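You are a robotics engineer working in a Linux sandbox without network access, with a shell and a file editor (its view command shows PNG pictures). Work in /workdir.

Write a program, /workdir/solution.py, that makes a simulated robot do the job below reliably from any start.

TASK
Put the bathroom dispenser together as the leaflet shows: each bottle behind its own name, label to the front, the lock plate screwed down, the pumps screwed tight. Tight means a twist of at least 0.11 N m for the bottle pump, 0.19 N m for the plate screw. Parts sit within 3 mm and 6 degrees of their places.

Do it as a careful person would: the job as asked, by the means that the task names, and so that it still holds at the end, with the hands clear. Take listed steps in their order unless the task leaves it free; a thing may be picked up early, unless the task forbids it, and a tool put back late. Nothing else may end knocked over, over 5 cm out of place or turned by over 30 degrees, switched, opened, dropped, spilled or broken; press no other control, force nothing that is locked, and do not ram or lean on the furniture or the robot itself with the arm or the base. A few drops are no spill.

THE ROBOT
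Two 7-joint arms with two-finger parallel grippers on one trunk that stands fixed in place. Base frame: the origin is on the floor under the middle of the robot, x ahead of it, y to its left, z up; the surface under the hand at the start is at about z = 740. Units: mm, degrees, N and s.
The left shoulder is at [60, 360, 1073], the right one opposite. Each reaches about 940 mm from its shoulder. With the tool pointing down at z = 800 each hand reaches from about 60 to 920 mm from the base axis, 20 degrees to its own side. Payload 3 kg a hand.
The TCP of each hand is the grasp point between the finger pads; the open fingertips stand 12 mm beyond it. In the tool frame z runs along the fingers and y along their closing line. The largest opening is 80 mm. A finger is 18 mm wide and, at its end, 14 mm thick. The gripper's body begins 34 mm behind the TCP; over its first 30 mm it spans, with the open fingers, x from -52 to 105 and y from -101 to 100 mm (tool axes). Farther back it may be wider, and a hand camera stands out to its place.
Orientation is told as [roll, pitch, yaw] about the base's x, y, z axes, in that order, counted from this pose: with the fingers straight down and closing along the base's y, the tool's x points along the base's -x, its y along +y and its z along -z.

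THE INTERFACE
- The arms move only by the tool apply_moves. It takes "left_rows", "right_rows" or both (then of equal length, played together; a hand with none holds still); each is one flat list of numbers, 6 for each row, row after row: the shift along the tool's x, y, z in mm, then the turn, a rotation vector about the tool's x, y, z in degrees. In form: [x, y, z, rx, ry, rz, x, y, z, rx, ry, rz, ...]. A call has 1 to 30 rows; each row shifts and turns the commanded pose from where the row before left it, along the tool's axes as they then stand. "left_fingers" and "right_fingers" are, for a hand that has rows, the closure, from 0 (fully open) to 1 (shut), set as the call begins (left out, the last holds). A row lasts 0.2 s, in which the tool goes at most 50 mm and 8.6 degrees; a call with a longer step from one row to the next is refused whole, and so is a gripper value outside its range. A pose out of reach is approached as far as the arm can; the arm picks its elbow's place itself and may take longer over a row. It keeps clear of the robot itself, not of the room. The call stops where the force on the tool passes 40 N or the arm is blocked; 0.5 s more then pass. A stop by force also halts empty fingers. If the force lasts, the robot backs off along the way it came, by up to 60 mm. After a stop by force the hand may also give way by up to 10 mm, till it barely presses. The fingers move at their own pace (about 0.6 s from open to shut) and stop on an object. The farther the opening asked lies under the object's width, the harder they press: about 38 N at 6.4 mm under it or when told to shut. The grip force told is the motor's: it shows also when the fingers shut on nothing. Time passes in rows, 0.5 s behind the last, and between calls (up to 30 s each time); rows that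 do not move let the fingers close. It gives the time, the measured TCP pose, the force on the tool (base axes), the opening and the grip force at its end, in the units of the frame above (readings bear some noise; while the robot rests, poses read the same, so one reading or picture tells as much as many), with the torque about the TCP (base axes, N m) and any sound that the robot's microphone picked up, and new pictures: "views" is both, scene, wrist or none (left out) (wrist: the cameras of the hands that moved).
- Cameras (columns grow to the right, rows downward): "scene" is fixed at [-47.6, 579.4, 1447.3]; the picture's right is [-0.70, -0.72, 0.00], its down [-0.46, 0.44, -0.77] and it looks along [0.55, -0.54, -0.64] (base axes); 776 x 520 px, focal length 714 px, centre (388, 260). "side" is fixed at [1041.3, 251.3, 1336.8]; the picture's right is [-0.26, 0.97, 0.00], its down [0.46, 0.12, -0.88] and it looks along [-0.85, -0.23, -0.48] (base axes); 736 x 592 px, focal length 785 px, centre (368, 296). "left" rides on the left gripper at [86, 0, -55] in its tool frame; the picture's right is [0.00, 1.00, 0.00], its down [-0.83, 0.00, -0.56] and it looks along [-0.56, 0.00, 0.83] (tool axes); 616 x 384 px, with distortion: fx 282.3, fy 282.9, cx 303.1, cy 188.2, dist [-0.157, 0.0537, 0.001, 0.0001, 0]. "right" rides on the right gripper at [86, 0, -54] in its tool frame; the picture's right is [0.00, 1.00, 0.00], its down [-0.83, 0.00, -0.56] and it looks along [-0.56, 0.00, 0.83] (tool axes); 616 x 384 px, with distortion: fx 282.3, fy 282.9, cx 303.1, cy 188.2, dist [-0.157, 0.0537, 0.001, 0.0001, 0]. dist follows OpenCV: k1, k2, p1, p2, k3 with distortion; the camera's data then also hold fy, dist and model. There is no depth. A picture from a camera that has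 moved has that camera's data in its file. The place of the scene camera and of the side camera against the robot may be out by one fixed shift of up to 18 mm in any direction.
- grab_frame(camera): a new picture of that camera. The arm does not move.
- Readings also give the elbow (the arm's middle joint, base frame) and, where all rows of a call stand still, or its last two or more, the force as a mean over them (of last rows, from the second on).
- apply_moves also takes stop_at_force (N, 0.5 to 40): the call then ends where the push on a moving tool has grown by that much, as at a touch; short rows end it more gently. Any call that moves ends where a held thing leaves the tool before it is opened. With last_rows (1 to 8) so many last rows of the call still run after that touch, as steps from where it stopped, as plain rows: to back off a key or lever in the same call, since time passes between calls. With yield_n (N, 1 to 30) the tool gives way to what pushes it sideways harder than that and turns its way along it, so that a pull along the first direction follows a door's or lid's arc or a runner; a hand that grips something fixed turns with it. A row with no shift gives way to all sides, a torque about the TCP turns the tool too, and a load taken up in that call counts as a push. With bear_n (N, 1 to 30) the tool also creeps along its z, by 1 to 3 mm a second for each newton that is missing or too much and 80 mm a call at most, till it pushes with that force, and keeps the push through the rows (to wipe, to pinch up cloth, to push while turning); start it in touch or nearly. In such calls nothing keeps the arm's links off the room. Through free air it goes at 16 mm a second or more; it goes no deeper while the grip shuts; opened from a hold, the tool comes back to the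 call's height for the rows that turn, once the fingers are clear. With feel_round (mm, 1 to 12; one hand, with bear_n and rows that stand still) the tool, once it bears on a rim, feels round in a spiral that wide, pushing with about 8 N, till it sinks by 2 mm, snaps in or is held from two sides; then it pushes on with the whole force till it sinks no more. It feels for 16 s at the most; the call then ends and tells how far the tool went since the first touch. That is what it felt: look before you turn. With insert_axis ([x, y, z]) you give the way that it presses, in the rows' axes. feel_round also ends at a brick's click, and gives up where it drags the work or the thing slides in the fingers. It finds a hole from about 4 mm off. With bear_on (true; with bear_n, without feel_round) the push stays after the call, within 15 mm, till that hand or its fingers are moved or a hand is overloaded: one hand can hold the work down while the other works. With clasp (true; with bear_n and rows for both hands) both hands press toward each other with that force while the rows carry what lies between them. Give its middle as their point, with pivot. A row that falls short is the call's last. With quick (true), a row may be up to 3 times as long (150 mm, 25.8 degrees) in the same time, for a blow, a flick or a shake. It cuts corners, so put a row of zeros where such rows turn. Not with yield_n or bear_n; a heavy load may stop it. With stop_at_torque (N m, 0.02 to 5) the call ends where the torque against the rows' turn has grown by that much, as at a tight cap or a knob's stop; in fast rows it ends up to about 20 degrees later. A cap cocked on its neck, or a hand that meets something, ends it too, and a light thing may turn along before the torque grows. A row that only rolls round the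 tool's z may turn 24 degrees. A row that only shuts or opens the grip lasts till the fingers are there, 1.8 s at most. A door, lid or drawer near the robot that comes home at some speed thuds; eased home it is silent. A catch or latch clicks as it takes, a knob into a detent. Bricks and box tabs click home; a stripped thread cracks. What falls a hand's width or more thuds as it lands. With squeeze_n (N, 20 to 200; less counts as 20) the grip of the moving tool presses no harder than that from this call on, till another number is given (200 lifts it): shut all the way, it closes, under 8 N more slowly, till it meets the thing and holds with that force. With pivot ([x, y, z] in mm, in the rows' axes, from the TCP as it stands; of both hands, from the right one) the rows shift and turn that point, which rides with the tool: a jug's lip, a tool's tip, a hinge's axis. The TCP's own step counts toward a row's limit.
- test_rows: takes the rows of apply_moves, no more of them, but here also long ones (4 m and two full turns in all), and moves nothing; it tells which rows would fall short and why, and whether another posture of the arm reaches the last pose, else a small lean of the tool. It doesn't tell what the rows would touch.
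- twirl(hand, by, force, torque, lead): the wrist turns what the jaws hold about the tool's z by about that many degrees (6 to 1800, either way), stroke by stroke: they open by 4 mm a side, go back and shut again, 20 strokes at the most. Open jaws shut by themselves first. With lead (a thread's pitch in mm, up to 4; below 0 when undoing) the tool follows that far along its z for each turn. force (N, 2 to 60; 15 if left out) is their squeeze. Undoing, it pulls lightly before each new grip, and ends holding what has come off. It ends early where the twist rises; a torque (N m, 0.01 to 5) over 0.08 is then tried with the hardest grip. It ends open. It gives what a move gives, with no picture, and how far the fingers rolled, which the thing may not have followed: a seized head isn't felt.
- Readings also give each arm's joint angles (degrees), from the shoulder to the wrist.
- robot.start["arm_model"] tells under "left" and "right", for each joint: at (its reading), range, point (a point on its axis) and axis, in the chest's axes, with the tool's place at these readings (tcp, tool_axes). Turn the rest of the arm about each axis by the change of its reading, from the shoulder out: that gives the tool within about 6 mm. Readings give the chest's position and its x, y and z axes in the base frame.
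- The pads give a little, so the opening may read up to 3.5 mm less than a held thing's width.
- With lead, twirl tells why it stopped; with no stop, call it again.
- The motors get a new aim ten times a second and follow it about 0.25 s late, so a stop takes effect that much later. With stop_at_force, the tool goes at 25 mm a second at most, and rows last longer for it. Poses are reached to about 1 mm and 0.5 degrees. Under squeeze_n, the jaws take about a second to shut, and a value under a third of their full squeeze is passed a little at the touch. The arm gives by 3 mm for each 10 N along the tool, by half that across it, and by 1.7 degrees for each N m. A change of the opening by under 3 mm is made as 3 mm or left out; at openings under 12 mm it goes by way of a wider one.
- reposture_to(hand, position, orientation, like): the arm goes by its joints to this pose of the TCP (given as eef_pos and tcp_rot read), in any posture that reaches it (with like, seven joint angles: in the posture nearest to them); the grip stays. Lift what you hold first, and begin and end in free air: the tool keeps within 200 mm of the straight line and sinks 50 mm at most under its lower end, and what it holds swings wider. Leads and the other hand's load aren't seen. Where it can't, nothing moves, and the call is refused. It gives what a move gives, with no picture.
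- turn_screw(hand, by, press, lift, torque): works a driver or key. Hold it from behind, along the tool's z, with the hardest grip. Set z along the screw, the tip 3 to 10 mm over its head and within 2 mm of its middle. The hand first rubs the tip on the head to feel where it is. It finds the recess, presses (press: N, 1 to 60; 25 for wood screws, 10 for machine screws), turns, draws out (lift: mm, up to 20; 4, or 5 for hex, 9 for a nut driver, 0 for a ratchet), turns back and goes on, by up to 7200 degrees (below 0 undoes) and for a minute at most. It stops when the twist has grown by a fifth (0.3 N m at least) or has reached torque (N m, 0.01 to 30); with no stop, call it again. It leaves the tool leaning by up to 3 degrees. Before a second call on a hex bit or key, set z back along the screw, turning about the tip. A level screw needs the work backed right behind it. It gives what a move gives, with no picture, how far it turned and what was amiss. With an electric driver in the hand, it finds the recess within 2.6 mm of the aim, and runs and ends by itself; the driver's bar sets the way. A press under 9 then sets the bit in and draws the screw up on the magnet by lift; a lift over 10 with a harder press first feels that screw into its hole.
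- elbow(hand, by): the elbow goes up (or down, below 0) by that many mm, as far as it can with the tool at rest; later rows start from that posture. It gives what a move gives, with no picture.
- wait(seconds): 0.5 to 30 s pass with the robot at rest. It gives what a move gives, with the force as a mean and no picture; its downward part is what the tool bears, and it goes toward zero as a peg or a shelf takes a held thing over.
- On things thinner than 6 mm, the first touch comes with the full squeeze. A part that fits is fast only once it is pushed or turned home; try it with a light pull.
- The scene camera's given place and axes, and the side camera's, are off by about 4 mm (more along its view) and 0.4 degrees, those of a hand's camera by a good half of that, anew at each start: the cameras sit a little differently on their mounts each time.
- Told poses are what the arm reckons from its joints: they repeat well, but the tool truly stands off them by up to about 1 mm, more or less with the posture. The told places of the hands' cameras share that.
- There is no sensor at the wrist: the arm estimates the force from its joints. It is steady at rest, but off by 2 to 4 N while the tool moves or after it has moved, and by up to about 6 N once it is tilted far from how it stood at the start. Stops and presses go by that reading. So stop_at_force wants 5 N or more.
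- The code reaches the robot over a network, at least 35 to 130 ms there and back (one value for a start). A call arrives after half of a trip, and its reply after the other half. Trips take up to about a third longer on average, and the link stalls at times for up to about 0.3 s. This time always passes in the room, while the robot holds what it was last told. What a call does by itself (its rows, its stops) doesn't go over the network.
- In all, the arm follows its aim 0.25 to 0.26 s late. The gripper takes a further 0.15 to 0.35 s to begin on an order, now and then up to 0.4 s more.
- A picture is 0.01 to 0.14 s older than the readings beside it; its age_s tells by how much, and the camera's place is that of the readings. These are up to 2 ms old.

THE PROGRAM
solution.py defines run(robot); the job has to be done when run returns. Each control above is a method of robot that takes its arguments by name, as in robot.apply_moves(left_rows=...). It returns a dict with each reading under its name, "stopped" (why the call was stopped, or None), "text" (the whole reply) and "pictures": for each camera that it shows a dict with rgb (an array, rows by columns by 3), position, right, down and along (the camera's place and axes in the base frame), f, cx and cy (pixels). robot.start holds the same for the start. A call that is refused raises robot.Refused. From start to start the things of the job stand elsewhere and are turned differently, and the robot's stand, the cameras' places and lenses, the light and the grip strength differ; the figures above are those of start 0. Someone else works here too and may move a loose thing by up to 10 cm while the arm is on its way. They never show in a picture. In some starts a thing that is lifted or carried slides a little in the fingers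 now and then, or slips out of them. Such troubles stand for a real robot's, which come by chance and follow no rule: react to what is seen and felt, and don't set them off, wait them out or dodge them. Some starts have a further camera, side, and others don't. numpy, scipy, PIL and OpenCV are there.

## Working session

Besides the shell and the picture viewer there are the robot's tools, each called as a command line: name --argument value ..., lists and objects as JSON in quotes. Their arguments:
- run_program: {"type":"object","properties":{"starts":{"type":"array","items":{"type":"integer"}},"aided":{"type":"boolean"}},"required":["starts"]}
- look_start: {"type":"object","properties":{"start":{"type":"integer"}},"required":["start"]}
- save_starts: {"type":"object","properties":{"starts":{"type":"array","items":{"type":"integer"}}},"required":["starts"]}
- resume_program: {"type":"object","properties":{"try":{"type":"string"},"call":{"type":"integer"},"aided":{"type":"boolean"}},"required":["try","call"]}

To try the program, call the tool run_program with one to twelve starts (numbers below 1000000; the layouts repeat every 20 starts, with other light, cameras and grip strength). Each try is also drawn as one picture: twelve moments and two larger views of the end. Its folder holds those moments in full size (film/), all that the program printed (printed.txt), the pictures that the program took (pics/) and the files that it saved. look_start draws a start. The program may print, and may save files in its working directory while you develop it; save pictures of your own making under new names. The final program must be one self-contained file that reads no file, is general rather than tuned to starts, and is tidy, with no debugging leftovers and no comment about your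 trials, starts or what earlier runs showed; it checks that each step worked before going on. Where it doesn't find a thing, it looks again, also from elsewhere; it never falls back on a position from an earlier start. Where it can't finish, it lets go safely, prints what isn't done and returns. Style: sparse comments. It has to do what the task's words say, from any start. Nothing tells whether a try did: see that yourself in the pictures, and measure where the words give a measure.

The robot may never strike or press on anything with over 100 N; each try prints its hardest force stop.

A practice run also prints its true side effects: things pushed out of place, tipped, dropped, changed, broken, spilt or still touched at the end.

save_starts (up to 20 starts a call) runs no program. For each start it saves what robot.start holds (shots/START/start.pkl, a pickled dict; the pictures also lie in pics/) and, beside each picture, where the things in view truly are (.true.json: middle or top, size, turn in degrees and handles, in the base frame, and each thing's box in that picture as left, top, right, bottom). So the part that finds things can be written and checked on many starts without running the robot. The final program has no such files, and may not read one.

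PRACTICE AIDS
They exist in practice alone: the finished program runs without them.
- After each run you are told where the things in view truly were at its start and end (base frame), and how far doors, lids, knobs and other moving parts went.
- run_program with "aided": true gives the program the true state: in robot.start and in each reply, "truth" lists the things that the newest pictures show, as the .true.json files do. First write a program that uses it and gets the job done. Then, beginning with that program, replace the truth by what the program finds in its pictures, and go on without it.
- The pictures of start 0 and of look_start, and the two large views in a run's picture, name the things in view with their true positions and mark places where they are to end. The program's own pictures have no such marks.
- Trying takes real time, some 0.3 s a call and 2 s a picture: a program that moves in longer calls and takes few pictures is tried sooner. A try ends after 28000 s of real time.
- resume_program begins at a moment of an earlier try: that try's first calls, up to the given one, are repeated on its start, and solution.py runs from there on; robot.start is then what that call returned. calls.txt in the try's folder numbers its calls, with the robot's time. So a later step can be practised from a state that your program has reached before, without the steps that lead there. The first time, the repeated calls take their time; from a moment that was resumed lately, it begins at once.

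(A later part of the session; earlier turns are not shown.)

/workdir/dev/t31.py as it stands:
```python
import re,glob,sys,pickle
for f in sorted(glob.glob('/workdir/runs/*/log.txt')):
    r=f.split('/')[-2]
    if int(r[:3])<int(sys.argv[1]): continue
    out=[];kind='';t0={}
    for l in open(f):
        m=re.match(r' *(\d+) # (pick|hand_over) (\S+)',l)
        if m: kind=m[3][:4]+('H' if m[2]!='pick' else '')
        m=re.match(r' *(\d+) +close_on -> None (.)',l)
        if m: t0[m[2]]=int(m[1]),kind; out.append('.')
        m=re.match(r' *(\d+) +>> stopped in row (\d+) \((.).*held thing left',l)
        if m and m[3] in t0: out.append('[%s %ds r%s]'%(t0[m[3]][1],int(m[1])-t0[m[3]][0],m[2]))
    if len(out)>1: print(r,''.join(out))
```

```bash
cd /workdir; cat dev/src/d_vision.py; cp -r dev/src dev/src_v7; ls runs | tail -8; cat dev/sum.sh dev/res.sh
```

```text
# ---------------------------------------------------------------- vision

# log(green / red) and log(blue / green), counted from the board's wood
HUES = {"wood": (0, 0), "shadow": (-0.08, -0.15), "plain": (0.21, 0.37), "table": (0.41, 0.28),
        "green": (0.66, 0.15), "orange": (-0.17, -0.42), "yellow": (0.15, -0.24)}
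PAD_THICKNESS = 9.4
GOOD_MATCH, SURE_MATCH = 0.45, 0.72
PRINTED = 0.09
NEAR, WIDE = (6, 4, 3, 2, 2), (12, 9, 6, 4, 3, 2, 2)


def ramp(value, low, high):
    return np.clip((value - low) / (high - low), 0, 1)


def sample(image, pixels):
    shape = pixels.shape[:-1]
    flat = np.float32(pixels).reshape(-1, 2)
    pad = np.vstack([flat, np.zeros((256 - len(flat) % 256, 2), np.float32)]).reshape(-1, 256, 2)
    values = cv2.remap(image, pad, None, cv2.INTER_LINEAR, borderMode=cv2.BORDER_REPLICATE)
    return values.reshape(-1, *image.shape[2:])[:len(flat)].reshape(shape + image.shape[2:])


def camera_pose(picture):
    axes = np.column_stack([picture[k] for k in ("right", "down", "along")])
    return vec(*picture["position"]), Rotation.from_matrix(axes).as_matrix()


class Lens:
    """One hand's camera, with what is learned about it: the error of its mount, and how it sees the wood."""

    def __init__(self, picture, tool):
        self.mount = compose(inverse(tool), camera_pose(picture))
        self.focal, self.centre = vec(picture["f"], picture.get("fy", picture["f"])), vec(picture["cx"], picture["cy"])
        self.distortion = picture.get("dist", [0] * 5)
        self.size = vec(*picture["rgb"].shape[1::-1])
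        self.error = np.zeros(6)
        self.wood = None

    def project(self, local):
        depth = np.maximum(local[..., 2], 0.4 * np.linalg.norm(local, axis=-1))
        x, y = local[..., 0] / depth, local[..., 1] / depth
        k1, k2, p1, p2, k3 = self.distortion
        r2 = x * x + y * y
        gain = 1 + r2 * (k1 + r2 * (k2 + r2 * k3))
        x, y = x * gain + 2 * p1 * x * y + p2 * (r2 + 2 * x * x), y * gain + p1 * (r2 + 2 * y * y) + 2 * p2 * x * y
        return np.stack([x, y], -1) * self.focal + self.centre


class Sight:
    """What a hand's camera takes in with the tool at a pose. `moving` maps things in the way to their poses."""

    def __init__(self, lens, tool, opening, moving):
        self.lens, self.opening = lens, opening
        self.hand = Thing(gripper(round(opening), False), tool)
        self.moving = {thing: Thing(thing.model, pose) for thing, pose in moving.items()}

    @property
    def eye(self):
        return compose(compose(self.hand.pose, self.lens.mount), (self.lens.error[:3], spin(self.lens.error[3:])))

    def project(self, points):
        origin, axes = self.eye
        return self.lens.project((points - origin) @ axes)

    def framed(self, pixels, margin=3):
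        return np.all((pixels > margin) & (pixels < self.lens.size - margin), axis=-1)

    def blinds(self, others, subject=None):
        moving = [copy for thing, copy in self.moving.items() if thing is not subject]
        return [self.hand, *moving, *(thing for thing in others if thing is not subject)]

    def sees(self, points, others=(), subject=None, grow=1.0):
        seen, origin = self.framed(self.project(points)), self.eye[0]
        for thing in self.blinds(others, subject):
            if seen.any():
                seen[seen] = ~thing.hides(origin, points[seen], grow)
        return seen


class View(Sight):
    """A picture, with a map for each colour."""

    def __init__(self, picture, lens, tool, opening, moving):
        super().__init__(lens, (tool[0], camera_pose(picture)[1] @ lens.mount[1].T), opening, moving)
        smooth = cv2.GaussianBlur(np.float32(picture["rgb"]), (0, 0), 0.8) + 3
        red, green, blue = smooth.transpose(2, 0, 1)
        warm = (green > 0.6 * red) & (green < 0.88 * red) & (blue > 0.45 * green) & (blue < 0.78 * green) & (red > 50)
        if lens.wood is None or warm.mean() > 0.2:
            lens.wood = np.median(smooth[warm], axis=0) if warm.any() else vec(150, 115, 74)
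        self.rgb = np.float32(smooth / lens.wood[1])
        logs = np.log(smooth / lens.wood)
        self.shade = np.float32(logs[..., 1])
        a, b = logs[..., 1] - logs[..., 0], logs[..., 2] - logs[..., 1]
        cost = np.stack([2 * (a - u) ** 2 + (b - v) ** 2 for u, v in HUES.values()]) / 0.04
        odds = np.exp(cost.min(0) - cost)
        black, hues = ramp(-self.shade, 1.1, 1.5), dict(zip(HUES, odds / odds.sum(0)))
        maps = {name: share * (1 - black) for name, share in hues.items()}
        maps["steel"] = ramp(a + b, 0.06, 0.36) * (1 - hues["green"])
        maps["wood"] += maps.pop("shadow")
        maps["dark"] = np.maximum(maps["plain"] * ramp(-self.shade, 0.0, 0.5), black)
        maps["light"] = maps["plain"] * ramp(self.shade, -0.3, 0.15)
        maps["grey"] = maps["plain"] + black
        self.maps = {name: np.float32(share) for name, share in maps.items()}

    def open_area(self, others, colour, level):
        """Where the picture can show a colour at a height: not behind known things, nor in front of like ones."""
        area = np.ones(self.shade.shape, np.uint8)
        for thing in self.blinds(others):
            for solid in thing.model.solids:
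                corners = carry(thing.pose, solid.corners)
                if not alike(solid.colour, colour):
                    if corners[:, 2].max() < level:
                        continue
                    corners[:, 2] = np.maximum(corners[:, 2], level)
                pixels = self.project(np.vstack([corners, (corners + corners[::-1]) / 2]))
                if solid is not PALM and self.framed(pixels, -150).any():
                    cv2.fillConvexPoly(area, cv2.convexHull(np.int32(pixels)), 0)
        return np.float32(cv2.erode(area, np.ones((3, 3), np.uint8)))


def alike(colour, other):
    pair = {colour, other}
    return colour is None or colour == other != "wood" or pair <= {"light", "grey", "dark", "steel"} and pair != {"light", "dark"}


def share_of(colour, points, views, others=(), subject=None):
    """The colour's share at those of the points that the views show."""
    shares = [sample(view.maps[colour], view.project(points))[view.sees(points, others, subject)] for view in views]
    return np.concatenate(shares)


def lettering(view, points):
    """How much dark print a grid of points shows."""
    patch = sample(view.shade, view.project(points))
    return float(np.percentile(cv2.morphologyEx(patch, cv2.MORPH_BLACKHAT, np.ones((9, 9))), 92))


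def search(model, stances, views, centre, half, others, fineness=50):
    """Slides the model's spots over the level plane through `centre`. Returns three (score, pose) for each stance."""
    colours, weights, points = zip(*[(colour, weight / len(points), point)
                                     for colour, weight, points in model.spots for point in points])
    radius = np.linalg.norm(points, axis=1).max()
    cell = float(np.clip(radius / fineness, 1.5, 5))
    pad = int(radius / cell) + 2
    nx, ny = (2 * int(h / cell) + 1 for h in half)
    grid = lattice(np.arange(nx + 2 * pad) - nx // 2 - pad, np.arange(ny + 2 * pad) - ny // 2 - pad, 0) * cell
    grid = grid.reshape(nx + 2 * pad, -1, 3) + centre

    @lru_cache(None)
    def layer(colour, z):
        total, count = 0.03, 0.1
        for view in views:
            pixels = view.project(grid + Z * z)
            seen = sample(view.open_area(others, colour, centre[2] + z), pixels) * view.framed(pixels)
            total, count = total + seen * sample(view.maps[colour], pixels), count + seen
        return np.float32(total / count)

    found = []
    for tilt, height, yaws in stances:
        tilted = np.array(points) @ tilt.T
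        layers = [np.float32(weight) * layer(colour, 3 * round((height + z) / 3)) for colour, weight, z in zip(colours, weights, tilted[:, 2])]
        scores = np.zeros((len(yaws), nx, ny), np.float32)
        for score, yaw in zip(scores, yaws):
            for values, (i, j) in zip(layers, np.int32(np.rint(pad + tilted @ spin(Z * yaw)[:2].T / cell)).tolist()):
                score += values[i:i + nx, j:j + ny]
        top = scores.max(0)
        found.append([])
        for _ in range(3):
            i, j = np.unravel_index(top.argmax(), top.shape)
            found[-1].append((top[i, j], (grid[i + pad, j + pad] + Z * height, spin(Z * yaws[scores[:, i, j].argmax()]) @ tilt)))
            cv2.circle(top, (int(j), int(i)), 4, -9, -1)
    return found


def outline(thing, view, others=()):
    """Visible points of a thing's edges in its own frame, their outward directions in the picture, their tones."""
    pose = thing.pose
    to_camera = compose(inverse(view.eye), pose)
    eye = inverse(to_camera)[0]
    loops = [(rim, tone, None) for rim, tone in thing.model.rims]
    for solid in thing.model.solids:
        local = carry(to_camera, solid.corners)
        if solid.outlined and local[:, 2].min() > 5:
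            hull = cv2.convexHull(np.float32(1000 * local[:, :2] / local[:, 2:]), returnPoints=False)[:, 0]
            loops.append((solid.corners[hull], solid.tone, solid))
    found = [(np.zeros((0, 3)), np.zeros((0, 2)), np.zeros(0))]
    for loop, tone, owner in loops:
        loop = np.vstack([loop, loop[:1]])
        pixels = view.lens.project(carry(to_camera, loop))
        run = np.concatenate([[0], np.cumsum(np.linalg.norm(np.diff(pixels, axis=0), axis=1))])
        n = int(np.clip(run[-1] / 3, 16, 150))
        marks = (np.arange(n) + 0.5) / n * run[-1]
        points, before, after = (np.column_stack([np.interp((marks + d) % run[-1], run, loop[:, k]) for k in range(3)])
                                 for d in (0, -1, 1))
        along = unit(view.lens.project(carry(to_camera, after)) - view.lens.project(carry(to_camera, before)) + 1e-9)
        turning = np.sign(np.sum(pixels[:-1, 0] * pixels[1:, 1] - pixels[1:, 0] * pixels[:-1, 1]))
        keep = np.ones(n, bool)
        for solid in thing.model.solids:
            if solid is not owner:
                same = owner is not None and solid.colour == owner.colour
                keep &= ~solid.crossed(eye, points, far=9 if same else 1, grow=0.6 if same else -0.3)
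        found.append((points[keep], turning * along[keep, ::-1] * (1, -1), np.full(keep.sum(), tone)))
    points, outward, tones = (np.concatenate(column) for column in zip(*found))
    seen = view.sees(carry(pose, points), others, thing)
    return points[seen], outward[seen], tones[seen]


def seams(view):
    """The outline of the lines where the black pads meet the fingers."""
    y = view.opening / 2 + PAD_THICKNESS
    points = np.vstack([lattice(np.linspace(-7, 6, 16), (-y, y), -5), lattice(9, (-y, y), np.linspace(-3, 8, 16))])
    ahead = points + np.repeat([X, -Z], 32, axis=0)
    along = unit(view.project(carry(view.hand.pose, ahead)) - view.project(carry(view.hand.pose, points)))
    across = along[:, ::-1] * (1, -1)
    return points, across * np.sign(across[:, :1] * points[:, 1:2]), -np.ones(len(points))


def nearest_edges(view, pixels, outward, tones, reach):
    """For each outline point: how far off the likeliest edge lies, and how strong it is."""
    steps = np.arange(-reach - 1, reach + 1.01, 0.5)
    profiles = [sample(image, pixels[:, None] + steps[:, None] * outward[:, None]) for image in (view.rgb, view.maps["steel"])]
    drop, steel = (profile[:, :-2] - profile[:, 2:] for profile in profiles)
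    contrast = np.linalg.norm(drop, axis=-1)
    kinds = {1: 1.3 * drop[..., 2], -1: -0.8 * (drop[..., 0] + drop[..., 1]), STEEL: steel + contrast / 4,
             SHINY: np.maximum(1.3 * drop[..., 2], 0.4 * steel + contrast / 4)}
    strength = np.select([tones[:, None] == tone for tone in kinds], list(kinds.values()), contrast)
    left, middle, right = strength[:, :-2], strength[:, 1:-1], strength[:, 2:]
    peaks = np.where((middle >= left) & (middle >= right), np.maximum(middle, 0), 0)
    k = (np.sqrt(peaks) * np.exp(-0.5 * (steps[2:-2] / reach) ** 2)).argmax(1)
    rows = np.arange(len(k))
    left, middle, right = left[rows, k], middle[rows, k], right[rows, k]
    between = np.clip((right - left) / (2 * (2 * middle - left - right) + 1e-6), -0.5, 0.5)
    return steps[2:-2][k] + 0.5 * between, peaks[rows, k]


def fit(thing, views, others=(), play=FLAT, frame=LEVEL, reaches=NEAR, lens=None):
    """Moves a thing till its edges lie on those in the views. Returns how well they match, from 0 to 1.

    `play` is how far it may shift and turn along the frame's axes. With `lens`, that one's mount is corrected too.
    """
    p, R = thing.pose
    spread = np.concatenate([play, [2, 2, 4, 0.3, 0.3, 0.3] if lens else []])
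    free = np.flatnonzero(spread)
    x = np.concatenate([np.zeros(6), lens.error if lens else []])

    def misses(x):
        thing.pose = p + frame @ x[:3], spin(frame @ x[3:6]) @ R
        if lens:
            lens.error = x[6:].copy()
        return np.concatenate([((view.project(carry(owner.pose, points)) - edges) * outward).sum(1)
                               for owner, view, points, outward, edges in pairs])

    for reach in reaches:
        seen = [(thing, view, *outline(thing, view, others)) for view in views]
        count = sum(len(entry[2]) for entry in seen)
        if lens:
            seen += [(view.hand, view, *seams(view)) for view in views]
        pairs, weights = [], []
        for owner, view, points, outward, tones in seen:
            world = carry(owner.pose, points)
            near = 170 / np.linalg.norm(world - view.eye[0], axis=1, keepdims=True)
            pixels, zoom = view.project(world), np.clip(near, 1, 3 if owner is thing else 1)
            offset, strength = nearest_edges(view, pixels, outward * zoom, tones, reach)
            pairs.append((owner, view, points, outward / zoom, pixels + offset[:, None] * outward * zoom))
            weights.append(ramp(strength, 0.02, 0.10))
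        weights, miss = np.concatenate(weights), misses(x)
        J = np.column_stack([(misses(x + 0.01 * np.eye(len(x))[k]) - miss) / 0.01 for k in free])
        step, stiffness = np.zeros(len(free)), spread[free] ** -2.0
        for _ in range(6):
            w = weights / (1 + ((miss + J @ step) / (0.3 * reach)) ** 2)
            step = -np.linalg.solve(J.T * w @ J + np.diag(stiffness), J.T * w @ miss + stiffness * x[free])
        x[free] += step
        good = weights * (np.abs(misses(x)) < 1.2)
    colours = [share for colour, weight, points in thing.model.spots if weight > 0 and (colour != "wood" or thing.model is BOARD)
               for share in share_of(colour, carry(thing.pose, points), views, others, thing)]
    thing.match = good[:count].sum() / max(count, 10) * ramp((sum(colours) + 0.3) / (len(colours) + 1), 0.08, 0.3)
    return thing.match


class Patch:
    """A part of a picture at two pixels to the mm, as a map of what stands out from its ground."""

    def __init__(self, view, centre, half, others):
        self.view, self.scale = view, 2 * norm(centre - view.eye[0]) / view.lens.focal[0]
        self.corner = view.project(centre) - half / self.scale
        rows, columns = np.indices((2 * half + 1,) * 2)
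        pixels = self.corner + np.stack([columns, rows], -1) / self.scale
        logs = np.log(sample(view.rgb, pixels))
        paler, finer = self.relief(logs[..., 2] - logs[..., 0], 51), self.relief(logs[..., 1], 21)
        found = np.minimum(1, ramp(paler, 0.02, 0.25) + ramp(np.abs(finer), 0.03, 0.4))
        found *= sample(view.open_area(others, "wood", centre[2]), pixels) * view.framed(pixels)
        grain = 0.1 * ((rows + columns) % 2)  # keeps faint marks from correlating well
        self.map = np.float32(found + grain)

    @staticmethod
    def relief(image, size):
        coded = np.uint8(np.clip(128 + 100 * (image - np.median(image)), 0, 255))
        return (np.float32(coded) - cv2.medianBlur(coded, size)) / 100

    def project(self, points):
        return (self.view.project(points) - self.corner) * self.scale

    def likeness(self, thing, places, half=28):
        """How well the thing's shape fits with its middle at each place."""
        shape = np.zeros((2 * half + 1,) * 2, np.uint8)
        for solid in thing.model.solids:
            corners = self.project(carry(thing.pose, solid.corners)) - self.project(thing.middle) + half
            cv2.fillConvexPoly(shape, cv2.convexHull(np.int32(16 * corners)), 255, cv2.LINE_8, 4)
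        scores = cv2.matchTemplate(self.map, cv2.GaussianBlur(np.float32(shape), (0, 0), 1), cv2.TM_CCOEFF_NORMED)
        return sample(scores, self.project(places) - half)


def fit_area(thing, views, others):
    """Like `fit`, for a thing that is too small and shiny to go by its edges."""
    patches = [Patch(view, thing.middle, 56, others) for view in views if view.sees(thing.marks, others, thing).mean() > 0.6]
    places, best = thing.middle + lattice(*[np.arange(-9, 9.1, 0.5)] * 2, 0), (0, thing.pose)
    for turn in range(-180, 180, 5 if thing.lies else 360) if patches else ():
        R = spin(Z * turn * thing.lies) @ thing.R
        ghost = Thing(thing.model, (thing.middle - R @ thing.model.middle, R))
        scores = np.mean([patch.likeness(ghost, places) for patch in patches], axis=0)
        scores -= 0.08 * (thing.found and thing.lies and abs(turn) > 45)
        if scores.max() > best[0]:
            best = scores.max(), (places[scores.argmax()] - R @ thing.model.middle, R)
    thing.match, thing.pose = ramp(best[0], 0.45, 0.95), best[1]
    return thing.match


def centre_of(model, guess, view, name):
    """Where the round top of a post or a neck is."""
    top = Thing(model, upright(guess), name)
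    if fit(top, [view], (), vec(4, 4, 0, 0, 0, 0)) < GOOD_MATCH:
        raise Trouble(f"the {name} does not show where it should")
    return top.p
042_start47
042_start48
042_start51
042_start60
043_start44
043_start50
043_start58
043_start60
#!/bin/bash
# sum.sh RUN: short account of each start's log
for d in /workdir/runs/$1*; do echo "--- $(basename $d)"; grep -E "PRINT|INJECT|heard: (thud|cra)|Error|passed|blocked| # (shift|stand_up|put_aside)" $d/log.txt | cut -c1-${W:-125} | head -${N:-14}; done
#!/bin/bash
# res.sh RUN CALL [extra.py]: builds solution.py to resume from a checkpoint
cd /workdir; echo "STATE = '$(base64 -w0 runs/$1/state$(printf %03d $2).pkl)'" > /tmp/state.py; dev/mk.sh dev/src/dbg.py /tmp/state.py ${3:-dev/e14.py}
```

```bash
cd /workdir; grep -n -E "PRINT|>>|=====" runs/043_start60/log.txt | cut -c1-170 | head -30; echo; grep -n -E "PRINT|>>|=====" runs/043_start50/log.txt | cut -c1-150 | grep -v -E "twirl|rolled|stopped at a touch|touch" | head -90
```

```text
1: ===== find the parts call None
71:  87 ===== seat the lotion bottle call 37
99: 132    >> stopped in row 6 (right hand): the force on the tool changed by as much as was asked; the commanded pose now lies on the row's lin
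106: 139 ===== seat the shampoo bottle call 67
128: 193    >> stopped in row 1 (right hand): the held thing left the tool; the commanded pose is now the measured one
129: 193 PRINT Could not seat the shampoo bottle: the right arm was stopped: stopped in row 1 (right hand): the held thing left the tool; the commanded pose is now the me
133: 204 ===== seat the shampoo bottle call 99
136: 210    >> heard: thud, thud
165: 293 PRINT Could not seat the shampoo bottle: the shampoo bottle was not found.
179: 340 ===== seat the shampoo bottle call 147
206: 431 PRINT Could not seat the shampoo bottle: the shampoo bottle was not found.
210: 458 ===== seat the shampoo bottle call 184
244: 528 PRINT Could not seat the shampoo bottle: the shampoo bottle is not where it was.
248: 540 ===== seat the shampoo bottle call 221
279: 626 PRINT Could not seat the shampoo bottle: the shampoo bottle was not found.
283: 651 ===== seat the shampoo bottle call 261
311: 743 PRINT Could not seat the shampoo bottle: the shampoo bottle was not found.
315: 765 ===== seat the shampoo bottle call 298
344: 850 PRINT Could not seat the shampoo bottle: the shampoo bottle was not found.
348: 876 ===== seat the shampoo bottle call 336
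373: 965 PRINT Could not seat the shampoo bottle: the shampoo bottle was not found.
374: 965 PRINT Not done: seat the shampoo bottle 15

1: ===== find the parts call None
73:  89 ===== seat the lotion bottle call 37
100: 122    >> stopped in row 6 (left hand): the force on the tool changed by as much as was asked; the commanded pose now lies on the row's line
107: 136 ===== seat the shampoo bottle call 68
141: 193    >> stopped in row 6 (right hand): the force on the tool changed by as much as was asked; the commanded pose now lies on the row's lin
148: 200 ===== take the lock plate call 107
163: 216 ===== seat the shower gel bottle call 119
189: 255    >> stopped in row 6 (left hand): the force on the tool changed by as much as was asked; the commanded pose now lies on the row's line
196: 262 ===== lay the lock plate call 151
220: 289    >> stopped in row 7 (right hand): the force on the tool changed by as much as was asked; the commanded pose now lies on the row's lin
226: 295 ===== put in the right screw call 177
241: 313 PRINT Could not put in the right screw: the screw is not where it was.
245: 326 ===== put in the right screw call 197
271: 367    >> stopped in row 9 (left hand): the force on the tool changed by as much as was asked; the commanded pose now lies on the row's line
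283: 378    >> stopped in row 12 (left hand): the force on the tool changed by as much as was asked; the commanded pose now lies on the row's lin
287: 381 ===== put in the right screw call 238
319: 420    >> stopped in row 11 (right hand): the force on the tool changed by as much as was asked; the commanded pose now lies on the row's li
324: 470    >> strokes: 6
327: 519    >> strokes: 6
330: 567    >> strokes: 5
332: 571    >> stopped in row 6 (right hand): the force on the tool changed by as much as was asked; the commanded pose now lies on the row's lin
336: 574 ===== put in the left screw call 279
350: 590 PRINT Could not put in the left screw: the screw is not where it was.
354: 606 ===== put in the left screw call 299
390: 660    >> stopped in row 7 (left hand): the force on the tool changed by as much as was asked; the commanded pose now lies on the row's line
403: 670    >> stopped in row 12 (left hand): the force on the tool changed by as much as was asked; the commanded pose now lies on the row's lin
407: 672 ===== put in the left screw call 345
434: 702    >> stopped in row 7 (left hand): the force on the tool changed by as much as was asked; the commanded pose now lies on the row's line
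438: 709    >> stopped in row 2 (left hand): it sank and bears again, or is held from two sides; the commanded pose is now the measured one
439: 710    >> stopped in row 4 (left hand): the force on the tool changed by as much as was asked; the commanded pose now lies on the row's line
444: 760    >> strokes: 6
447: 809    >> strokes: 6
450: 858    >> strokes: 6
452: 862    >> stopped in row 7 (left hand): the force on the tool changed by as much as was asked; the commanded pose now lies on the row's line
456: 865 ===== tighten the right screw call 384
496: 934    >> stopped in row 13 (right hand): the torque grew by the amount asked; the commanded pose is now the measured one
502: 942 ===== tighten the left screw call 433
521: 962    >> stopped in row 20 (right hand): the torque grew by the amount asked; the commanded pose is now the measured one
527: 969 ===== put the screwdriver back call 452
544:1011    >> stopped in row 10 (left hand): the force on the tool changed by as much as was asked; the commanded pose now lies on the row's lin
548:1029    >> stopped in row 3 (left hand): the force on the tool changed by as much as was asked; the commanded pose now lies on the row's line
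551:1029 PRINT Could not put the screwdriver back: the screwdriver does not come to rest in its place.
557:1044 ===== put the screwdriver back call 485
560:1049    >> heard: thud
561:1049    >> stopped in row 7 (left hand): the held thing left the tool; the commanded pose is now the measured one
562:1049 PRINT Could not put the screwdriver back: the left arm was stopped: stopped in row 7 (left hand): the held thing left the tool; the commanded
566:1060 ===== put the screwdriver back call 496
593:1109    >> stopped in row 11 (right hand): the force on the tool changed by as much as was asked; the commanded pose now lies on the row's li
599:1116 ===== put a pump on the lotion bottle call 530
630:1156    >> stopped in row 7 (right hand): the force on the tool changed by as much as was asked; the commanded pose now lies on the row's lin
637:1167 ===== tighten the pump on the lotion bottle call 563
663:1248 ===== put a pump on the shower gel bottle call 612
694:1295    >> stopped in row 7 (left hand): the force on the tool changed by as much as was asked; the commanded pose now lies on the row's line
701:1306 ===== tighten the pump on the shower gel bottle call 647
745:1442 ===== put a pump on the shampoo bottle call 731
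791:1556 PRINT Could not put a pump on the shampoo bottle: the pump is not where it was.
799:1580 ===== put a pump on the shampoo bottle call 785
808:1588 PRINT Could not put a pump on the shampoo bottle: the pump is not where it was.
815:1605 ===== put a pump on the shampoo bottle call 798
824:1612 PRINT Could not put a pump on the shampoo bottle: the pump is not where it was.
841:1649    >> stopped in row 6 (left hand): the force on the tool changed by as much as was asked; the commanded pose now lies on the row's line
845:1667    >> stopped in row 2 (left hand): the force on the tool changed by as much as was asked; the commanded pose now lies on the row's line
848:1667 PRINT Could not take stock: the pump does not come to rest in its place.
855:1682 ===== put a pump on the shampoo bottle call 836
867:1692 PRINT Could not put a pump on the shampoo bottle: the pump is not where it was.
874:1710 ===== put a pump on the shampoo bottle call 854
888:1726    >> stopped in row 7 (left hand): the force on the tool changed by as much as was asked; the commanded pose now lies on the row's line
918:1776    >> stopped in row 8 (left hand): the force on the tool changed by as much as was asked; the commanded pose now lies on the row's line
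925:1787 ===== tighten the pump on the shampoo bottle call 897
969:1931 ===== clear the hands call 990
```

```bash
cd /workdir; sed -n 527,566p runs/043_start50/log.txt | cut -c1-190; echo ...; sed -n 745,856p runs/043_start50/log.txt | cut -c1-190
```

```text
 969 ===== put the screwdriver back call 452
 969 # return_driver call 452
 969 # hand_over screwdriver  call 452
 978  view 102 left [ 478.6   76.  1069.3] [-0.6, 54.8, 89.6] q [  8 -12  13 141  74  55  63] elb [  69  340 1399]
 978   fit screwdrive m0.86 v102 [ 479.2 -111.8 1044.4] yaw 90.1 tilt 124.9 d [-0.8 -4.7  0.1] 0.3 HELD | err   0.0  -4.1  -4.9 tyaw -180 tilt 31
 981   sink -> False l [ 477.6   14.  1029.9] [-0.7, 54.8, 89.5] F [-1.1, 1.9, -0.3] Tz 0.09 w 49.6
 982  view 103 left [ 477.7   14.3 1030. ] [-0.6, 54.8, 89.6] q [ 12  -4  18 138  81  46  59] elb [ 111  323 1393]
 982   fit screwdrive m0.83 v103 [ 479.  -111.6 1044.1] yaw 90.1 tilt 124.5 d [-0.1  0.4 -0.3] 0.4 HELD | err  -0.1  -3.5  -4.7 tyaw -180 tilt 31
 985   sink -> False l [478.3 -34.6 994.9] [-0.6, 54.7, 89.6] F [-0.5, 0.6, 1.3] Tz -0.03 w 49.6
 987   close_on -> None l [478.1 -34.4 994.9] [-1.2, 54.7, 88.9] F [-0.7, 1.0, 2.2] Tz -0.26 w 26.4
 993 # hover   call 464
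1000  view 104 left [325.8 -97.6 934.3] [0.3, 22.7, -89.6] q [ 33  21  32 113 -21  72 -13] elb [ 184  226 1344]
1000   fit screwdrive m0.81 v104 [325.   -5.2 935. ] yaw -89.6 tilt 89.5 d [-0.3  1.2 -0.6] 3.2 HELD | err  -1.3   1.9  -1.1 tyaw 1 tilt 2
1006   settle -> None l [326.3 -97.9 775.7] [0.0, 26.2, -90.0] F [-0.4, 1.6, 0.1] Tz -0.01 w 26.4
1007  view 105 left [326.3 -97.8 775.5] [-0.1, 26.3, -90.0] q [ 39  40  25 109 -32  62  -5] elb [ 240  168 1266]
1007   fit screwdrive m0.88 v105 [325.6  -5.6 782.5] yaw -89.5 tilt 93.4 d [-0.3 -0.   0.5] 0.4 HELD | err  -0.5   1.6  -0.5 tyaw 1 tilt 3
1008   settle -> None l [326.3 -97.7 775.4] [0.1, 25.8, -90.5] F [-0.1, 2.4, -0.3] Tz -0.05 w 26.4
1011    >> stopped in row 10 (left hand): the force on the tool changed by as much as was asked; the commanded pose now lies on the row's lin
1011   sink -> True l [326.7 -98.5 764.7] [0.0, 25.8, -90.5] F [0.9, 1.1, 1.8] Tz 0.08 w 26.4
1011   lower -> 4.3 l [326.7 -98.5 764.7] [0.0, 25.8, -90.5] F [0.9, 1.1, 1.8] Tz 0.08 w 26.4
1028    >> the left tool went since the first touch: [8.1, 2.5, 0.0]
1029    >> stopped in row 3 (left hand): the force on the tool changed by as much as was asked; the commanded pose now lies on the row's line
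1029   sink -> True l [335.  -96.  764.5] [0.0, 26.0, -89.6] F [0.3, 1.9, 1.1] Tz -0.03 w 26.4
1029   lower -> 4.4 l [335.  -96.  764.5] [0.0, 26.0, -89.6] F [0.3, 1.9, 1.1] Tz -0.03 w 26.4
1029 PRINT Could not put the screwdriver back: the screwdriver does not come to rest in its place.
1038  view 106 left [335.4 -95.4 962.5] [0.0, 25.8, -89.6] q [ 35  20  31 109 -21  79 -15] elb [ 180  225 1345]
1038   fit screwdrive m0.86 v106 [334.2  -3.1 968.5] yaw -89.2 tilt 93.0 d [ 0.   0.  -0.2] 0.1 HELD | err  -0.4   2.0  -1.8 tyaw 1 tilt 2
1038 # find holder call 482
1044  view 107 right [450.8 -53.5 931.5] [0.2, -14.2, 0.0] q [ 11   1  27 144 -22  25  57] elb [ 129 -308 1388]
1044   fit holder     m0.97 v107 [509.8 -49.1 749.8] yaw -0.9 tilt 0.0 d [-2.5  0.5  0. ] 1.0  | err  -0.2  -0.1   1.8 tyaw -1 tilt 0
1044 ===== put the screwdriver back call 485
1044 # return_driver call 485
1044 # hover   call 485
1049    >> heard: thud
1049    >> stopped in row 7 (left hand): the held thing left the tool; the commanded pose is now the measured one
1049 PRINT Could not put the screwdriver back: the left arm was stopped: stopped in row 7 (left hand): the held thing left the tool; the commanded pose is now the measured one.
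1055 # find holder call 493
1060  view 108 left [449.3 -51.8 931.8] [0.1, -14.2, 0.0] q [ 31  12  17 129 -26  33  68] elb [ 169  267 1367]
1060   fit holder     m0.97 v108 [508.9 -47.9 749.8] yaw -0.8 tilt 0.0 d [-0.9  1.2  0. ] 0.1  | err  -1.1   1.1   1.8 tyaw -1 tilt 0
1060 ===== put the screwdriver back call 496
...
1442 ===== put a pump on the shampoo bottle call 731
1442 # set_pump shampoo bottle call 731
1442   plan pump None 0.0s
1442 # find pump call 731
1452  view 154 right [ 397.2 -309.8  964.5] [-0.1, 18.0, 0.2] q [ 36 -19 -29 151  -7  64  14] elb [  57 -411 1396]
1452   fit pump       m0.84 v154 [ 356.3 -307.5  766.3] yaw 176.1 tilt 90.0 d [-0.3 -0.   0. ] 0.0  | err   0.3  -0.1  -0.5 tyaw -4 tilt 90
1452 # stand_up pump  call 735
1452 # fetch pump  call 735
1452   plan pump None 0.0s
1452 # shift pump  call 735
1452 # pick pump  call 735
1486  view 155 right [ 443.7 -312.1  962.2] [0.1, -0.1, 3.4] q [ 33 -20 -28 156 -13  43  14] elb [  47 -414 1395]
1486   fit pump       m0.94 v155 [ 356.2 -307.8  766.3] yaw 176.1 tilt 90.0 d [-0.1 -0.4  0. ] 0.1  | err   0.2  -0.4  -0.5 tyaw -4 tilt 90
1488  view 156 right [ 444.1 -312.   806.3] [0.2, 0.2, 3.9] q [ 35  11 -24 157  20  14 -11] elb [ 189 -309 1369]
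1488   fit pump       m0.93 v156 [ 356.3 -308.   766.3] yaw 176.1 tilt 90.0 d [ 0.1 -0.1  0. ] 0.0  | err   0.3  -0.5  -0.5 tyaw -4 tilt 90
1489   settle -> None r [ 444.2 -312.   806.3] [0.2, 0.2, 3.9] F [-0.2, -2.1, 0.0] Tz 0.06 w 20.2
1491   sink -> False r [ 444.5 -311.7  771.2] [-0.2, -0.3, 3.9] F [-0.1, -3.2, 0.4] Tz 0.08 w 20.2
1492   close_on -> None r [ 444.2 -311.6  770.7] [-0.2, -0.3, 3.8] F [-0.6, -2.5, 1.3] Tz -0.03 w 3.6
1495 # set_down right  call 745
1504   sink -> False r [350.3 136.5 775.8] [-0.2, 0.2, -134.7] F [1.1, -2.6, 1.3] Tz 0.07 w 3.6
1506   sink -> False r [349.1 136.8 763.8] [-0.2, 0.4, -134.7] F [-0.3, -4.3, 4.0] Tz -0.08 w 3.6
1506   lower -> -6.8 r [349.1 136.8 763.8] [-0.2, 0.4, -134.7] F [-0.3, -4.3, 4.0] Tz -0.08 w 3.6
1506 # withdraw  call 749
1510 # find pump call 752
1521  view 157 left [412.3 177.7 963.9] [0.0, 18.1, 0.1] q [-106   12  130  142   -1   62   27] elb [ 117  390 1393]
1527  view 158 left [471.2 176.  963.8] [0.1, -14.1, 180.0] q [ -68   28   93  134  -23   63 -138] elb [ 189  462 1355]
1530  view 159 left [437.3 272.3 989.6] [0.1, -14.1, -120.1] q [-111   36  119  150  -22   56  -92] elb [  71  531 1351]
1530 # spot pump   call 760
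1530   fit pump       m0.77 v157,158,159 [410.3 201.8 766.3] yaw 46.2 tilt 90.0 d [-0.5  1.3  0. ] 1.2  | err   7.2  -7.8  -0.5 tyaw -134 tilt 90
1530   fit pump       m0.91 v157,158,159 [410.1 201.6 766.3] yaw 46.2 tilt 90.0 d [-0.7  1.1  0. ] 1.2  | err  -1.5   0.2  -0.5 tyaw -134 tilt 90
1533  view 160 left [479.4 237.9 964.4] [-0.1, -13.9, -149.7] q [ -86   27  100  139  -19   58 -120] elb [ 150  484 1362]
1533   fit pump       m0.97 v160 [409.9 201.2 766.3] yaw 46.1 tilt 90.0 d [-0.2 -0.4  0. ] 0.1  | err  -1.7  -0.2  -0.5 tyaw -134 tilt 90
1533   plan pump ('0.88', 'left', 'yaw 46 z-3 lean35 open50') 0.1s
1533 # pick pump  call 762
1541  view 161 left [407.2 198.9 965. ] [0.0, 35.1, 45.9] q [-119   12  132  146   24   63   46] elb [ 107  403 1393]
1541   fit pump       m0.94 v161 [410.6 202.1 766.3] yaw 46.0 tilt 90.0 d [0.6 0.9 0. ] 0.1  | err  -1.1   0.7  -0.5 tyaw -134 tilt 90
1543  view 162 left [408.1 199.2 805.9] [0.0, 35.1, 45.9] q [-119  -22  136  143   57   59   14] elb [ 196  235 1342]
1543   fit pump       m0.81 v162 [410.9 201.6 766.3] yaw 46.0 tilt 90.0 d [ 0.3 -0.5  0. ] 0.1  | err  -0.8   0.2  -0.5 tyaw -134 tilt 90
1544   settle -> None l [408.2 199.1 807.1] [0.0, 35.1, 46.0] F [0.4, 1.2, 0.1] Tz -0.09 w 50.0
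1546   sink -> False l [408.  199.2 768.6] [0.0, 35.1, 46.0] F [0.5, 1.7, 0.8] Tz -0.02 w 50.0
1548   close_on -> None l [408.2 198.7 768.7] [0.0, 35.1, 46.0] F [-0.4, 2.0, 0.1] Tz 0.01 w 32.2
1551 # set_down left  call 772
1551 # hover   call 772
1556  view 163 left [ 508.3   24.2 1054.2] [0.2, -55.0, -65.8] q [-62  36  98 148  12  -9 -55] elb [ 215  478 1335]
1556   fit pump       m0.35 v163 [ 509.6   21.1 1057.8] yaw 179.3 tilt 0.3 d [ 0.3 -1.  -0.1] 0.3 HELD | err  -0.8  -1.2  -0.6 tyaw 179 tilt 0
1556   fit pump       m0.36 v163 [ 509.3   21.9 1057.7] yaw 179.3 tilt 1.7 d [ 0.  -0.2 -0.3] 1.7 HELD | err  -0.7  -1.3  -0.7 tyaw 179 tilt 0
1556 PRINT Could not put a pump on the shampoo bottle: the pump is not where it was.
1570  view 164 left [ 509.1   23.8 1154.1] [-0.1, -55.1, -65.8] q [ 43 -15  -7 136  71  24 -89] elb [  64  369 1399]
1570   fit pump       m0.43 v164 [ 510.    21.6 1157.8] yaw 179.2 tilt 0.5 d [-0.1 -0.1  0. ] 0.4 HELD | err  -1.5   0.2  -0.6 tyaw 179 tilt 0
1570   fit pump       m0.48 v164 [ 510.5   20.3 1158.2] yaw 179.1 tilt 2.7 d [ 0.5 -1.3  0.4] 2.6 HELD | err  -0.2  -2.5  -0.1 tyaw 179 tilt 0
1570   fit pump       m0.50 v164 [ 506.7   28.  1159.5] yaw -178.8 tilt 23.8 d [-1.9  3.1 -0.4] 2.1 HELD | err -11.7  21.5   3.2 tyaw 179 tilt 0
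1570 # find holder call 782
1580  view 165 right [421.1 -51.4 963. ] [-0.1, -13.9, 0.0] q [ 29  -7  13 147 -16  30  55] elb [  89 -323 1396]
1580   fit holder     m0.96 v165 [509.5 -48.9 749.8] yaw -1.0 tilt 0.0 d [ 0.6 -1.   0. ] 0.1  | err  -0.5   0.1   1.8 tyaw -1 tilt 0
1580 ===== put a pump on the shampoo bottle call 785
1580 # set_pump shampoo bottle call 785
1580 # find pump call 785
1580 # stand_up pump  call 785
1580 # fetch pump  call 785
1580 # set_down left  call 785
1580 # hover   call 785
1588  view 166 left [ 510.4   26.  1053.2] [0.1, -52.5, -65.9] q [  47   -6  -10  137   90   22 -109] elb [ 104  334 1396]
1588   fit pump       m0.41 v166 [ 512.    22.  1056.6] yaw 179.2 tilt 0.2 d [ 0.1 -0.3 -0.6] 0.3 HELD | err   1.4  -3.9  -0.9 tyaw -180 tilt 5
1588 PRINT Could not put a pump on the shampoo bottle: the pump is not where it was.
1595  view 167 left [ 510.2   26.1 1083.6] [0.0, -52.5, -65.9] q [  46   -9   -9  138   82   22 -101] elb [  91  347 1398]
1595   fit pump       m0.39 v167 [ 512.    21.7 1087.1] yaw 179.0 tilt 0.3 d [ 0.3 -0.7 -0.5] 0.4 HELD | err   0.4  -4.2  -0.4 tyaw -180 tilt 5
1595   fit pump       m0.42 v167 [ 511.8   22.4 1086.8] yaw 179.1 tilt 1.3 d [ 0.  -0.1 -0.8] 1.4 HELD | err  -0.2  -2.9  -0.7 tyaw -180 tilt 5
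1595 # find holder call 795
1605  view 168 right [422.6 -52.5 963.5] [0.0, -13.9, 0.2] q [ 28  -7  14 147 -15  30  54] elb [  88 -323 1396]
1605   fit holder     m0.97 v168 [509.9 -49.  749.8] yaw -1.0 tilt 0.0 d [ 0.4 -0.2  0. ] 0.0  | err  -0.1  -0.0   1.8 tyaw -1 tilt 0
1605 ===== put a pump on the shampoo bottle call 798
1605 # set_pump shampoo bottle call 798
1605 # find pump call 798
1605 # stand_up pump  call 798
1605 # fetch pump  call 798
1605 # set_down left  call 798
1605 # hover   call 798
1612  view 169 left [ 510.4   25.2 1053.9] [0.0, -52.5, -65.9] q [  50   -6  -13  137   90   21 -109] elb [ 105  335 1396]
1612   fit pump       m0.42 v169 [ 512.    21.2 1057.3] yaw 179.1 tilt 0.2 d [ 0.1 -0.3 -0.6] 0.3 HELD | err   0.4  -3.7  -0.2 tyaw -180 tilt 5
1612 PRINT Could not put a pump on the shampoo bottle: the pump is not where it was.
1620  view 170 left [ 510.5   25.1 1083.9] [0.0, -52.5, -65.9] q [  49   -9  -12  137   82   21 -101] elb [  92  348 1398]
1620   fit pump       m0.39 v170 [ 512.3   20.7 1087.4] yaw 179.0 tilt 0.4 d [ 0.3 -0.7 -0.5] 0.4 HELD | err   0.7  -4.2  -0.1 tyaw -180 tilt 5
1620   fit pump       m0.42 v170 [ 512.1   21.2 1087.3] yaw 179.1 tilt 1.5 d [ 0.1 -0.3 -0.6] 1.6 HELD | err   0.1  -3.0  -0.3 tyaw -180 tilt 5
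1620 # find holder call 808
1630  view 171 right [423.8 -53.1 962.7] [0.0, -14.2, 0.2] q [ 27  -7  15 147 -16  29  54] elb [  88 -322 1396]
1630   fit holder     m0.98 v171 [509.6 -49.1 749.8] yaw -1.0 tilt 0.0 d [-0.3 -0.   0. ] 0.0  | err  -0.4  -0.1   1.8 tyaw -1 tilt 0
1630 # put_aside left call 811
1630 # set_down left  call 811
1630 # hover   call 811
1638  view 172 left [ 359.3 -249.2 1053.1] [-0.1, -52.3, -94.6] q [  61   12    2  116   80   24 -100] elb [ 129  228 1364]
1638   fit pump       m0.64 v172 [ 358.7 -253.6 1056.6] yaw 150.2 tilt 0.7 d [-0.1 -0.5 -0.5] 0.6 HELD | err  -1.7  -4.3   0.0 tyaw 151 tilt 5
1638   fit pump       m0.68 v172 [ 358.8 -253.8 1056.6] yaw 150.3 tilt 2.3 d [-0.1 -0.6 -0.5] 2.2 HELD | err  -1.6  -3.4  -0.0 tyaw 151 tilt 5
1643   settle -> None l [ 358.5 -248.4  982.1] [0.2, -52.8, -94.9] F [0.5, 0.5, 1.9] Tz -0.1 w 32.2
1644  view 173 left [ 358.5 -248.5  982. ] [0.2, -52.8, -94.9] q [  62   19    2  115   95   24 -116] elb [ 143  199 1345]
1644   fit pump       m0.60 v173 [ 358.  -252.8  985.4] yaw 150.1 tilt 0.7 d [ 0.1  0.1 -0.1] 0.5 HELD | err  -1.3  -3.5  -0.1 tyaw 151 tilt 4
1647   settle -> None l [ 358.4 -248.5  981.9] [-0.1, -53.7, -94.6] F [0.5, 2.0, 2.0] Tz -0.11 w 32.2
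1649    >> stopped in row 6 (left hand): the force on the tool changed by as much as was asked; the commanded pose now lies on the row's line
1649   sink -> True l [ 358.2 -248.3  964. ] [0.0, -53.6, -94.7] F [-0.7, 1.8, 1.2] Tz 0.1 w 32.2
1649   lower -> 104.7 l [ 358.2 -248.3  964. ] [0.0, -53.6, -94.7] F [-0.7, 1.8, 1.2] Tz 0.1 w 32.2
1666    >> the left tool went since the first touch: [-2.5, 1.7, -1.7]
1667    >> stopped in row 2 (left hand): the force on the tool changed by as much as was asked; the commanded pose now lies on the row's line
1667   sink -> True l [ 355.  -246.9  962.2] [0.7, -53.3, -95.9] F [-0.6, 2.5, 3.2] Tz -0.07 w 32.0
1667   lower -> 102.9 l [ 355.  -246.9  962.2] [0.7, -53.3, -95.9] F [-0.6, 2.5, 3.2] Tz -0.07 w 32.0
1667 PRINT Could not take stock: the pump does not come to rest in its place.
1675  view 174 left [ 354.8 -246.6 1084.6] [-0.1, -53.4, -94.8] q [ 60   9   4 116  77  25 -96] elb [ 121  244 1372]
1675   fit pump       m0.57 v174 [ 354.9 -248.8 1089. ] yaw 150.0 tilt 0.3 d [0.6 2.  0.9] 0.4 HELD | err  -1.3  -2.0  -1.5 tyaw 155 tilt 3
1675   fit pump       m0.62 v174 [ 354.8 -246.8 1088.2] yaw 150.0 tilt 0.5 d [0.5 4.  0.2] 0.6 HELD | err  -1.3  -0.1  -2.2 tyaw 155 tilt 3
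1675 # find holder call 833
1682  view 175 right [422.5 -53.9 963. ] [-0.1, -13.9, -0.1] q [ 24  -7  18 147 -14  30  54] elb [  86 -321 1396]
1682   fit holder     m0.97 v175 [509.6 -48.6 749.8] yaw -1.0 tilt 0.0 d [-0.   0.5  0. ] 0.0  | err  -0.4   0.4   1.8 tyaw -1 tilt 0
1682 ===== put a pump on the shampoo bottle call 836
1682 # set_pump shampoo bottle call 836
```

```bash
cd /workdir; cat dev/show.py | head -40; SC=1 COLS=2 python3 dev/show.py 043_start50 163:pump 166:pump 2>&1 | tail -3
```

```text
# show.py run view[:name] ... : overlays of the fits made on those views
exec(open('/workdir/dev/lab.py').read())
run=sys.argv[1]; F=fits(run); ims=[]; sc=float(os.environ.get('SC',1)); size=os.environ.get('SIZE'); gain=float(os.environ.get('GAIN',1))
for a in sys.argv[2:]:
    n,_,name=a.partition(':'); n=int(n)
    fs=[f for f in F if n in f['views'] and name in f['name']]
    if not fs: ims.append(draw(load(run,n),[],sc=sc,text=str(n),gain=gain)); continue
    last={f['name']:f for f in fs}; ts=[]; 
    held=[f for f in last.values() if f['held']]
    T={k:Thing(model_of(k),f['after'],k) for k,f in last.items()}
    v=load(run,n,fs[-1]['error'],T[held[0]['name']] if held else None)
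    o=[Thing(model_of(k),p,k) for k,p in fs[-1]['others'] if k not in T or (k in('screw','pump'))]
    t=T[fs[-1]['name']]
    at=t.at(*eval(os.environ['AT'])) if 'AT' in os.environ else t.middle
    ims.append(draw(v,list(T.values()) if not os.environ.get('RAW') else [],sc=sc,others=o,crop=at if size else None,size=size and tuple(map(int,size.split('x'))),text='%d %s'%(n,' '.join('%s %.2f'%(k[:6],f['match']) for k,f in last.items())),gain=gain))
grid(ims,int(os.environ.get('COLS',2)),'m1.png')
```

View /workdir/viz/m1.png

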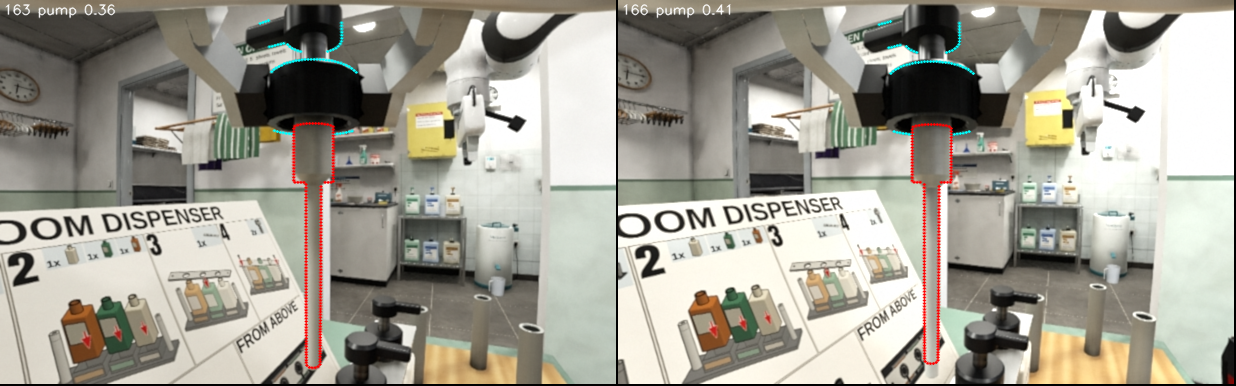

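```bash
cd /workdir; grep -n -E "PRINT|heard|=====" runs/043_start44/log.txt | cut -c1-140 | head -60; python3 dev/t31.py 30 2>&1 | tail -30 | cut -c1-200
```

```text
1: ===== find the parts call None
67:  97 ===== seat the lotion bottle call 37
83: 122    >> heard: thud
85: 122 PRINT Could not seat the lotion bottle: the right arm was stopped: stopped in row 4 (right hand): the held thing left the tool; the 
89: 136 ===== seat the lotion bottle call 61
133: 205 ===== seat the shampoo bottle call 99
150: 230 PRINT Could not seat the shampoo bottle: the right arm was stopped: stopped in row 4 (right hand): the held thing left the tool; th
155: 242 ===== seat the shampoo bottle call 123
201: 332 ===== take the lock plate call 171
217: 354 PRINT Could not take the lock plate: the right arm was stopped: stopped in row 3 (right hand): the held thing left the tool; the co
221: 366 ===== take the lock plate call 193
242: 397 ===== seat the shower gel bottle call 211
259: 418 PRINT Could not seat the shower gel bottle: the left arm was stopped: stopped in row 3 (left hand): the held thing left the tool; t
265: 430 ===== seat the shower gel bottle call 232
285: 474    >> heard: thud
287: 474 PRINT Could not seat the shower gel bottle: the left arm was stopped: stopped in row 5 (left hand): the held thing left the tool; t
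293: 486 ===== seat the shower gel bottle call 255
344: 609    >> heard: thud
346: 609 PRINT Could not seat the shower gel bottle: the left arm was stopped: stopped in row 9 (left hand): the held thing left the tool; t
353: 618 ===== seat the shower gel bottle call 306
383: 708 PRINT Could not seat the shower gel bottle: the shower gel bottle was not found.
389: 731 ===== seat the shower gel bottle call 342
419: 809    >> heard: thud
421: 809 PRINT Could not seat the shower gel bottle: the right arm was stopped: stopped in row 10 (right hand): the held thing left the tool
425: 820 ===== take the lock plate call 373
440: 858 PRINT Could not take the lock plate: no hand can get at the lock plate.
444: 871 ===== take the lock plate call 392
453: 873 PRINT Could not take the lock plate: no hand can get at the lock plate.
457: 887 ===== take the lock plate call 405
466: 891 PRINT Could not take the lock plate: no hand can get at the lock plate.
470: 904 ===== take the lock plate call 418
479: 908 PRINT Could not take the lock plate: no hand can get at the lock plate.
483: 921 ===== take the lock plate call 431
492: 923 PRINT Could not take the lock plate: no hand can get at the lock plate.
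496: 935 ===== take the lock plate call 444
505: 938 PRINT Could not take the lock plate: no hand can get at the lock plate.
509: 950 ===== take the lock plate call 457
518: 953 PRINT Could not take the lock plate: no hand can get at the lock plate.
519: 953 PRINT Not done: take the lock plate 14
030_start26 .......
032_start26 ...
034_start41 ............
034_start42 ....[lock 62s r5]
034_start43 ............
034_start45 ..[sham 1s r3][sham 7s r4]............
034_start46 .[loti 3s r5]
034_start56 .....[scre 2s r3]...[scre 3s r5]......
035_start42 ...[scre 14s r4].......
036_start46 ......[show 2s r5]....[scre 4s r1]...
038_start47 .[loti 3s r5]....
038_start49 ......
040_start49 .[scre 3s r3].[scre 1s r3].
041_start49 .......
042_start47 ...[lock 3s r3].............
042_start48 ..............
042_start51 ..............
042_start60 ..
043_start44 .[loti 5s r4]..[sham 3s r4]..[lock 2s r3]..[show 1s r3][show 57s r5]..[show 5s r9][lock 415s r10]
043_start50 ...........[screH 62s r7]......
043_start60 ..[sham 3s r1]
```

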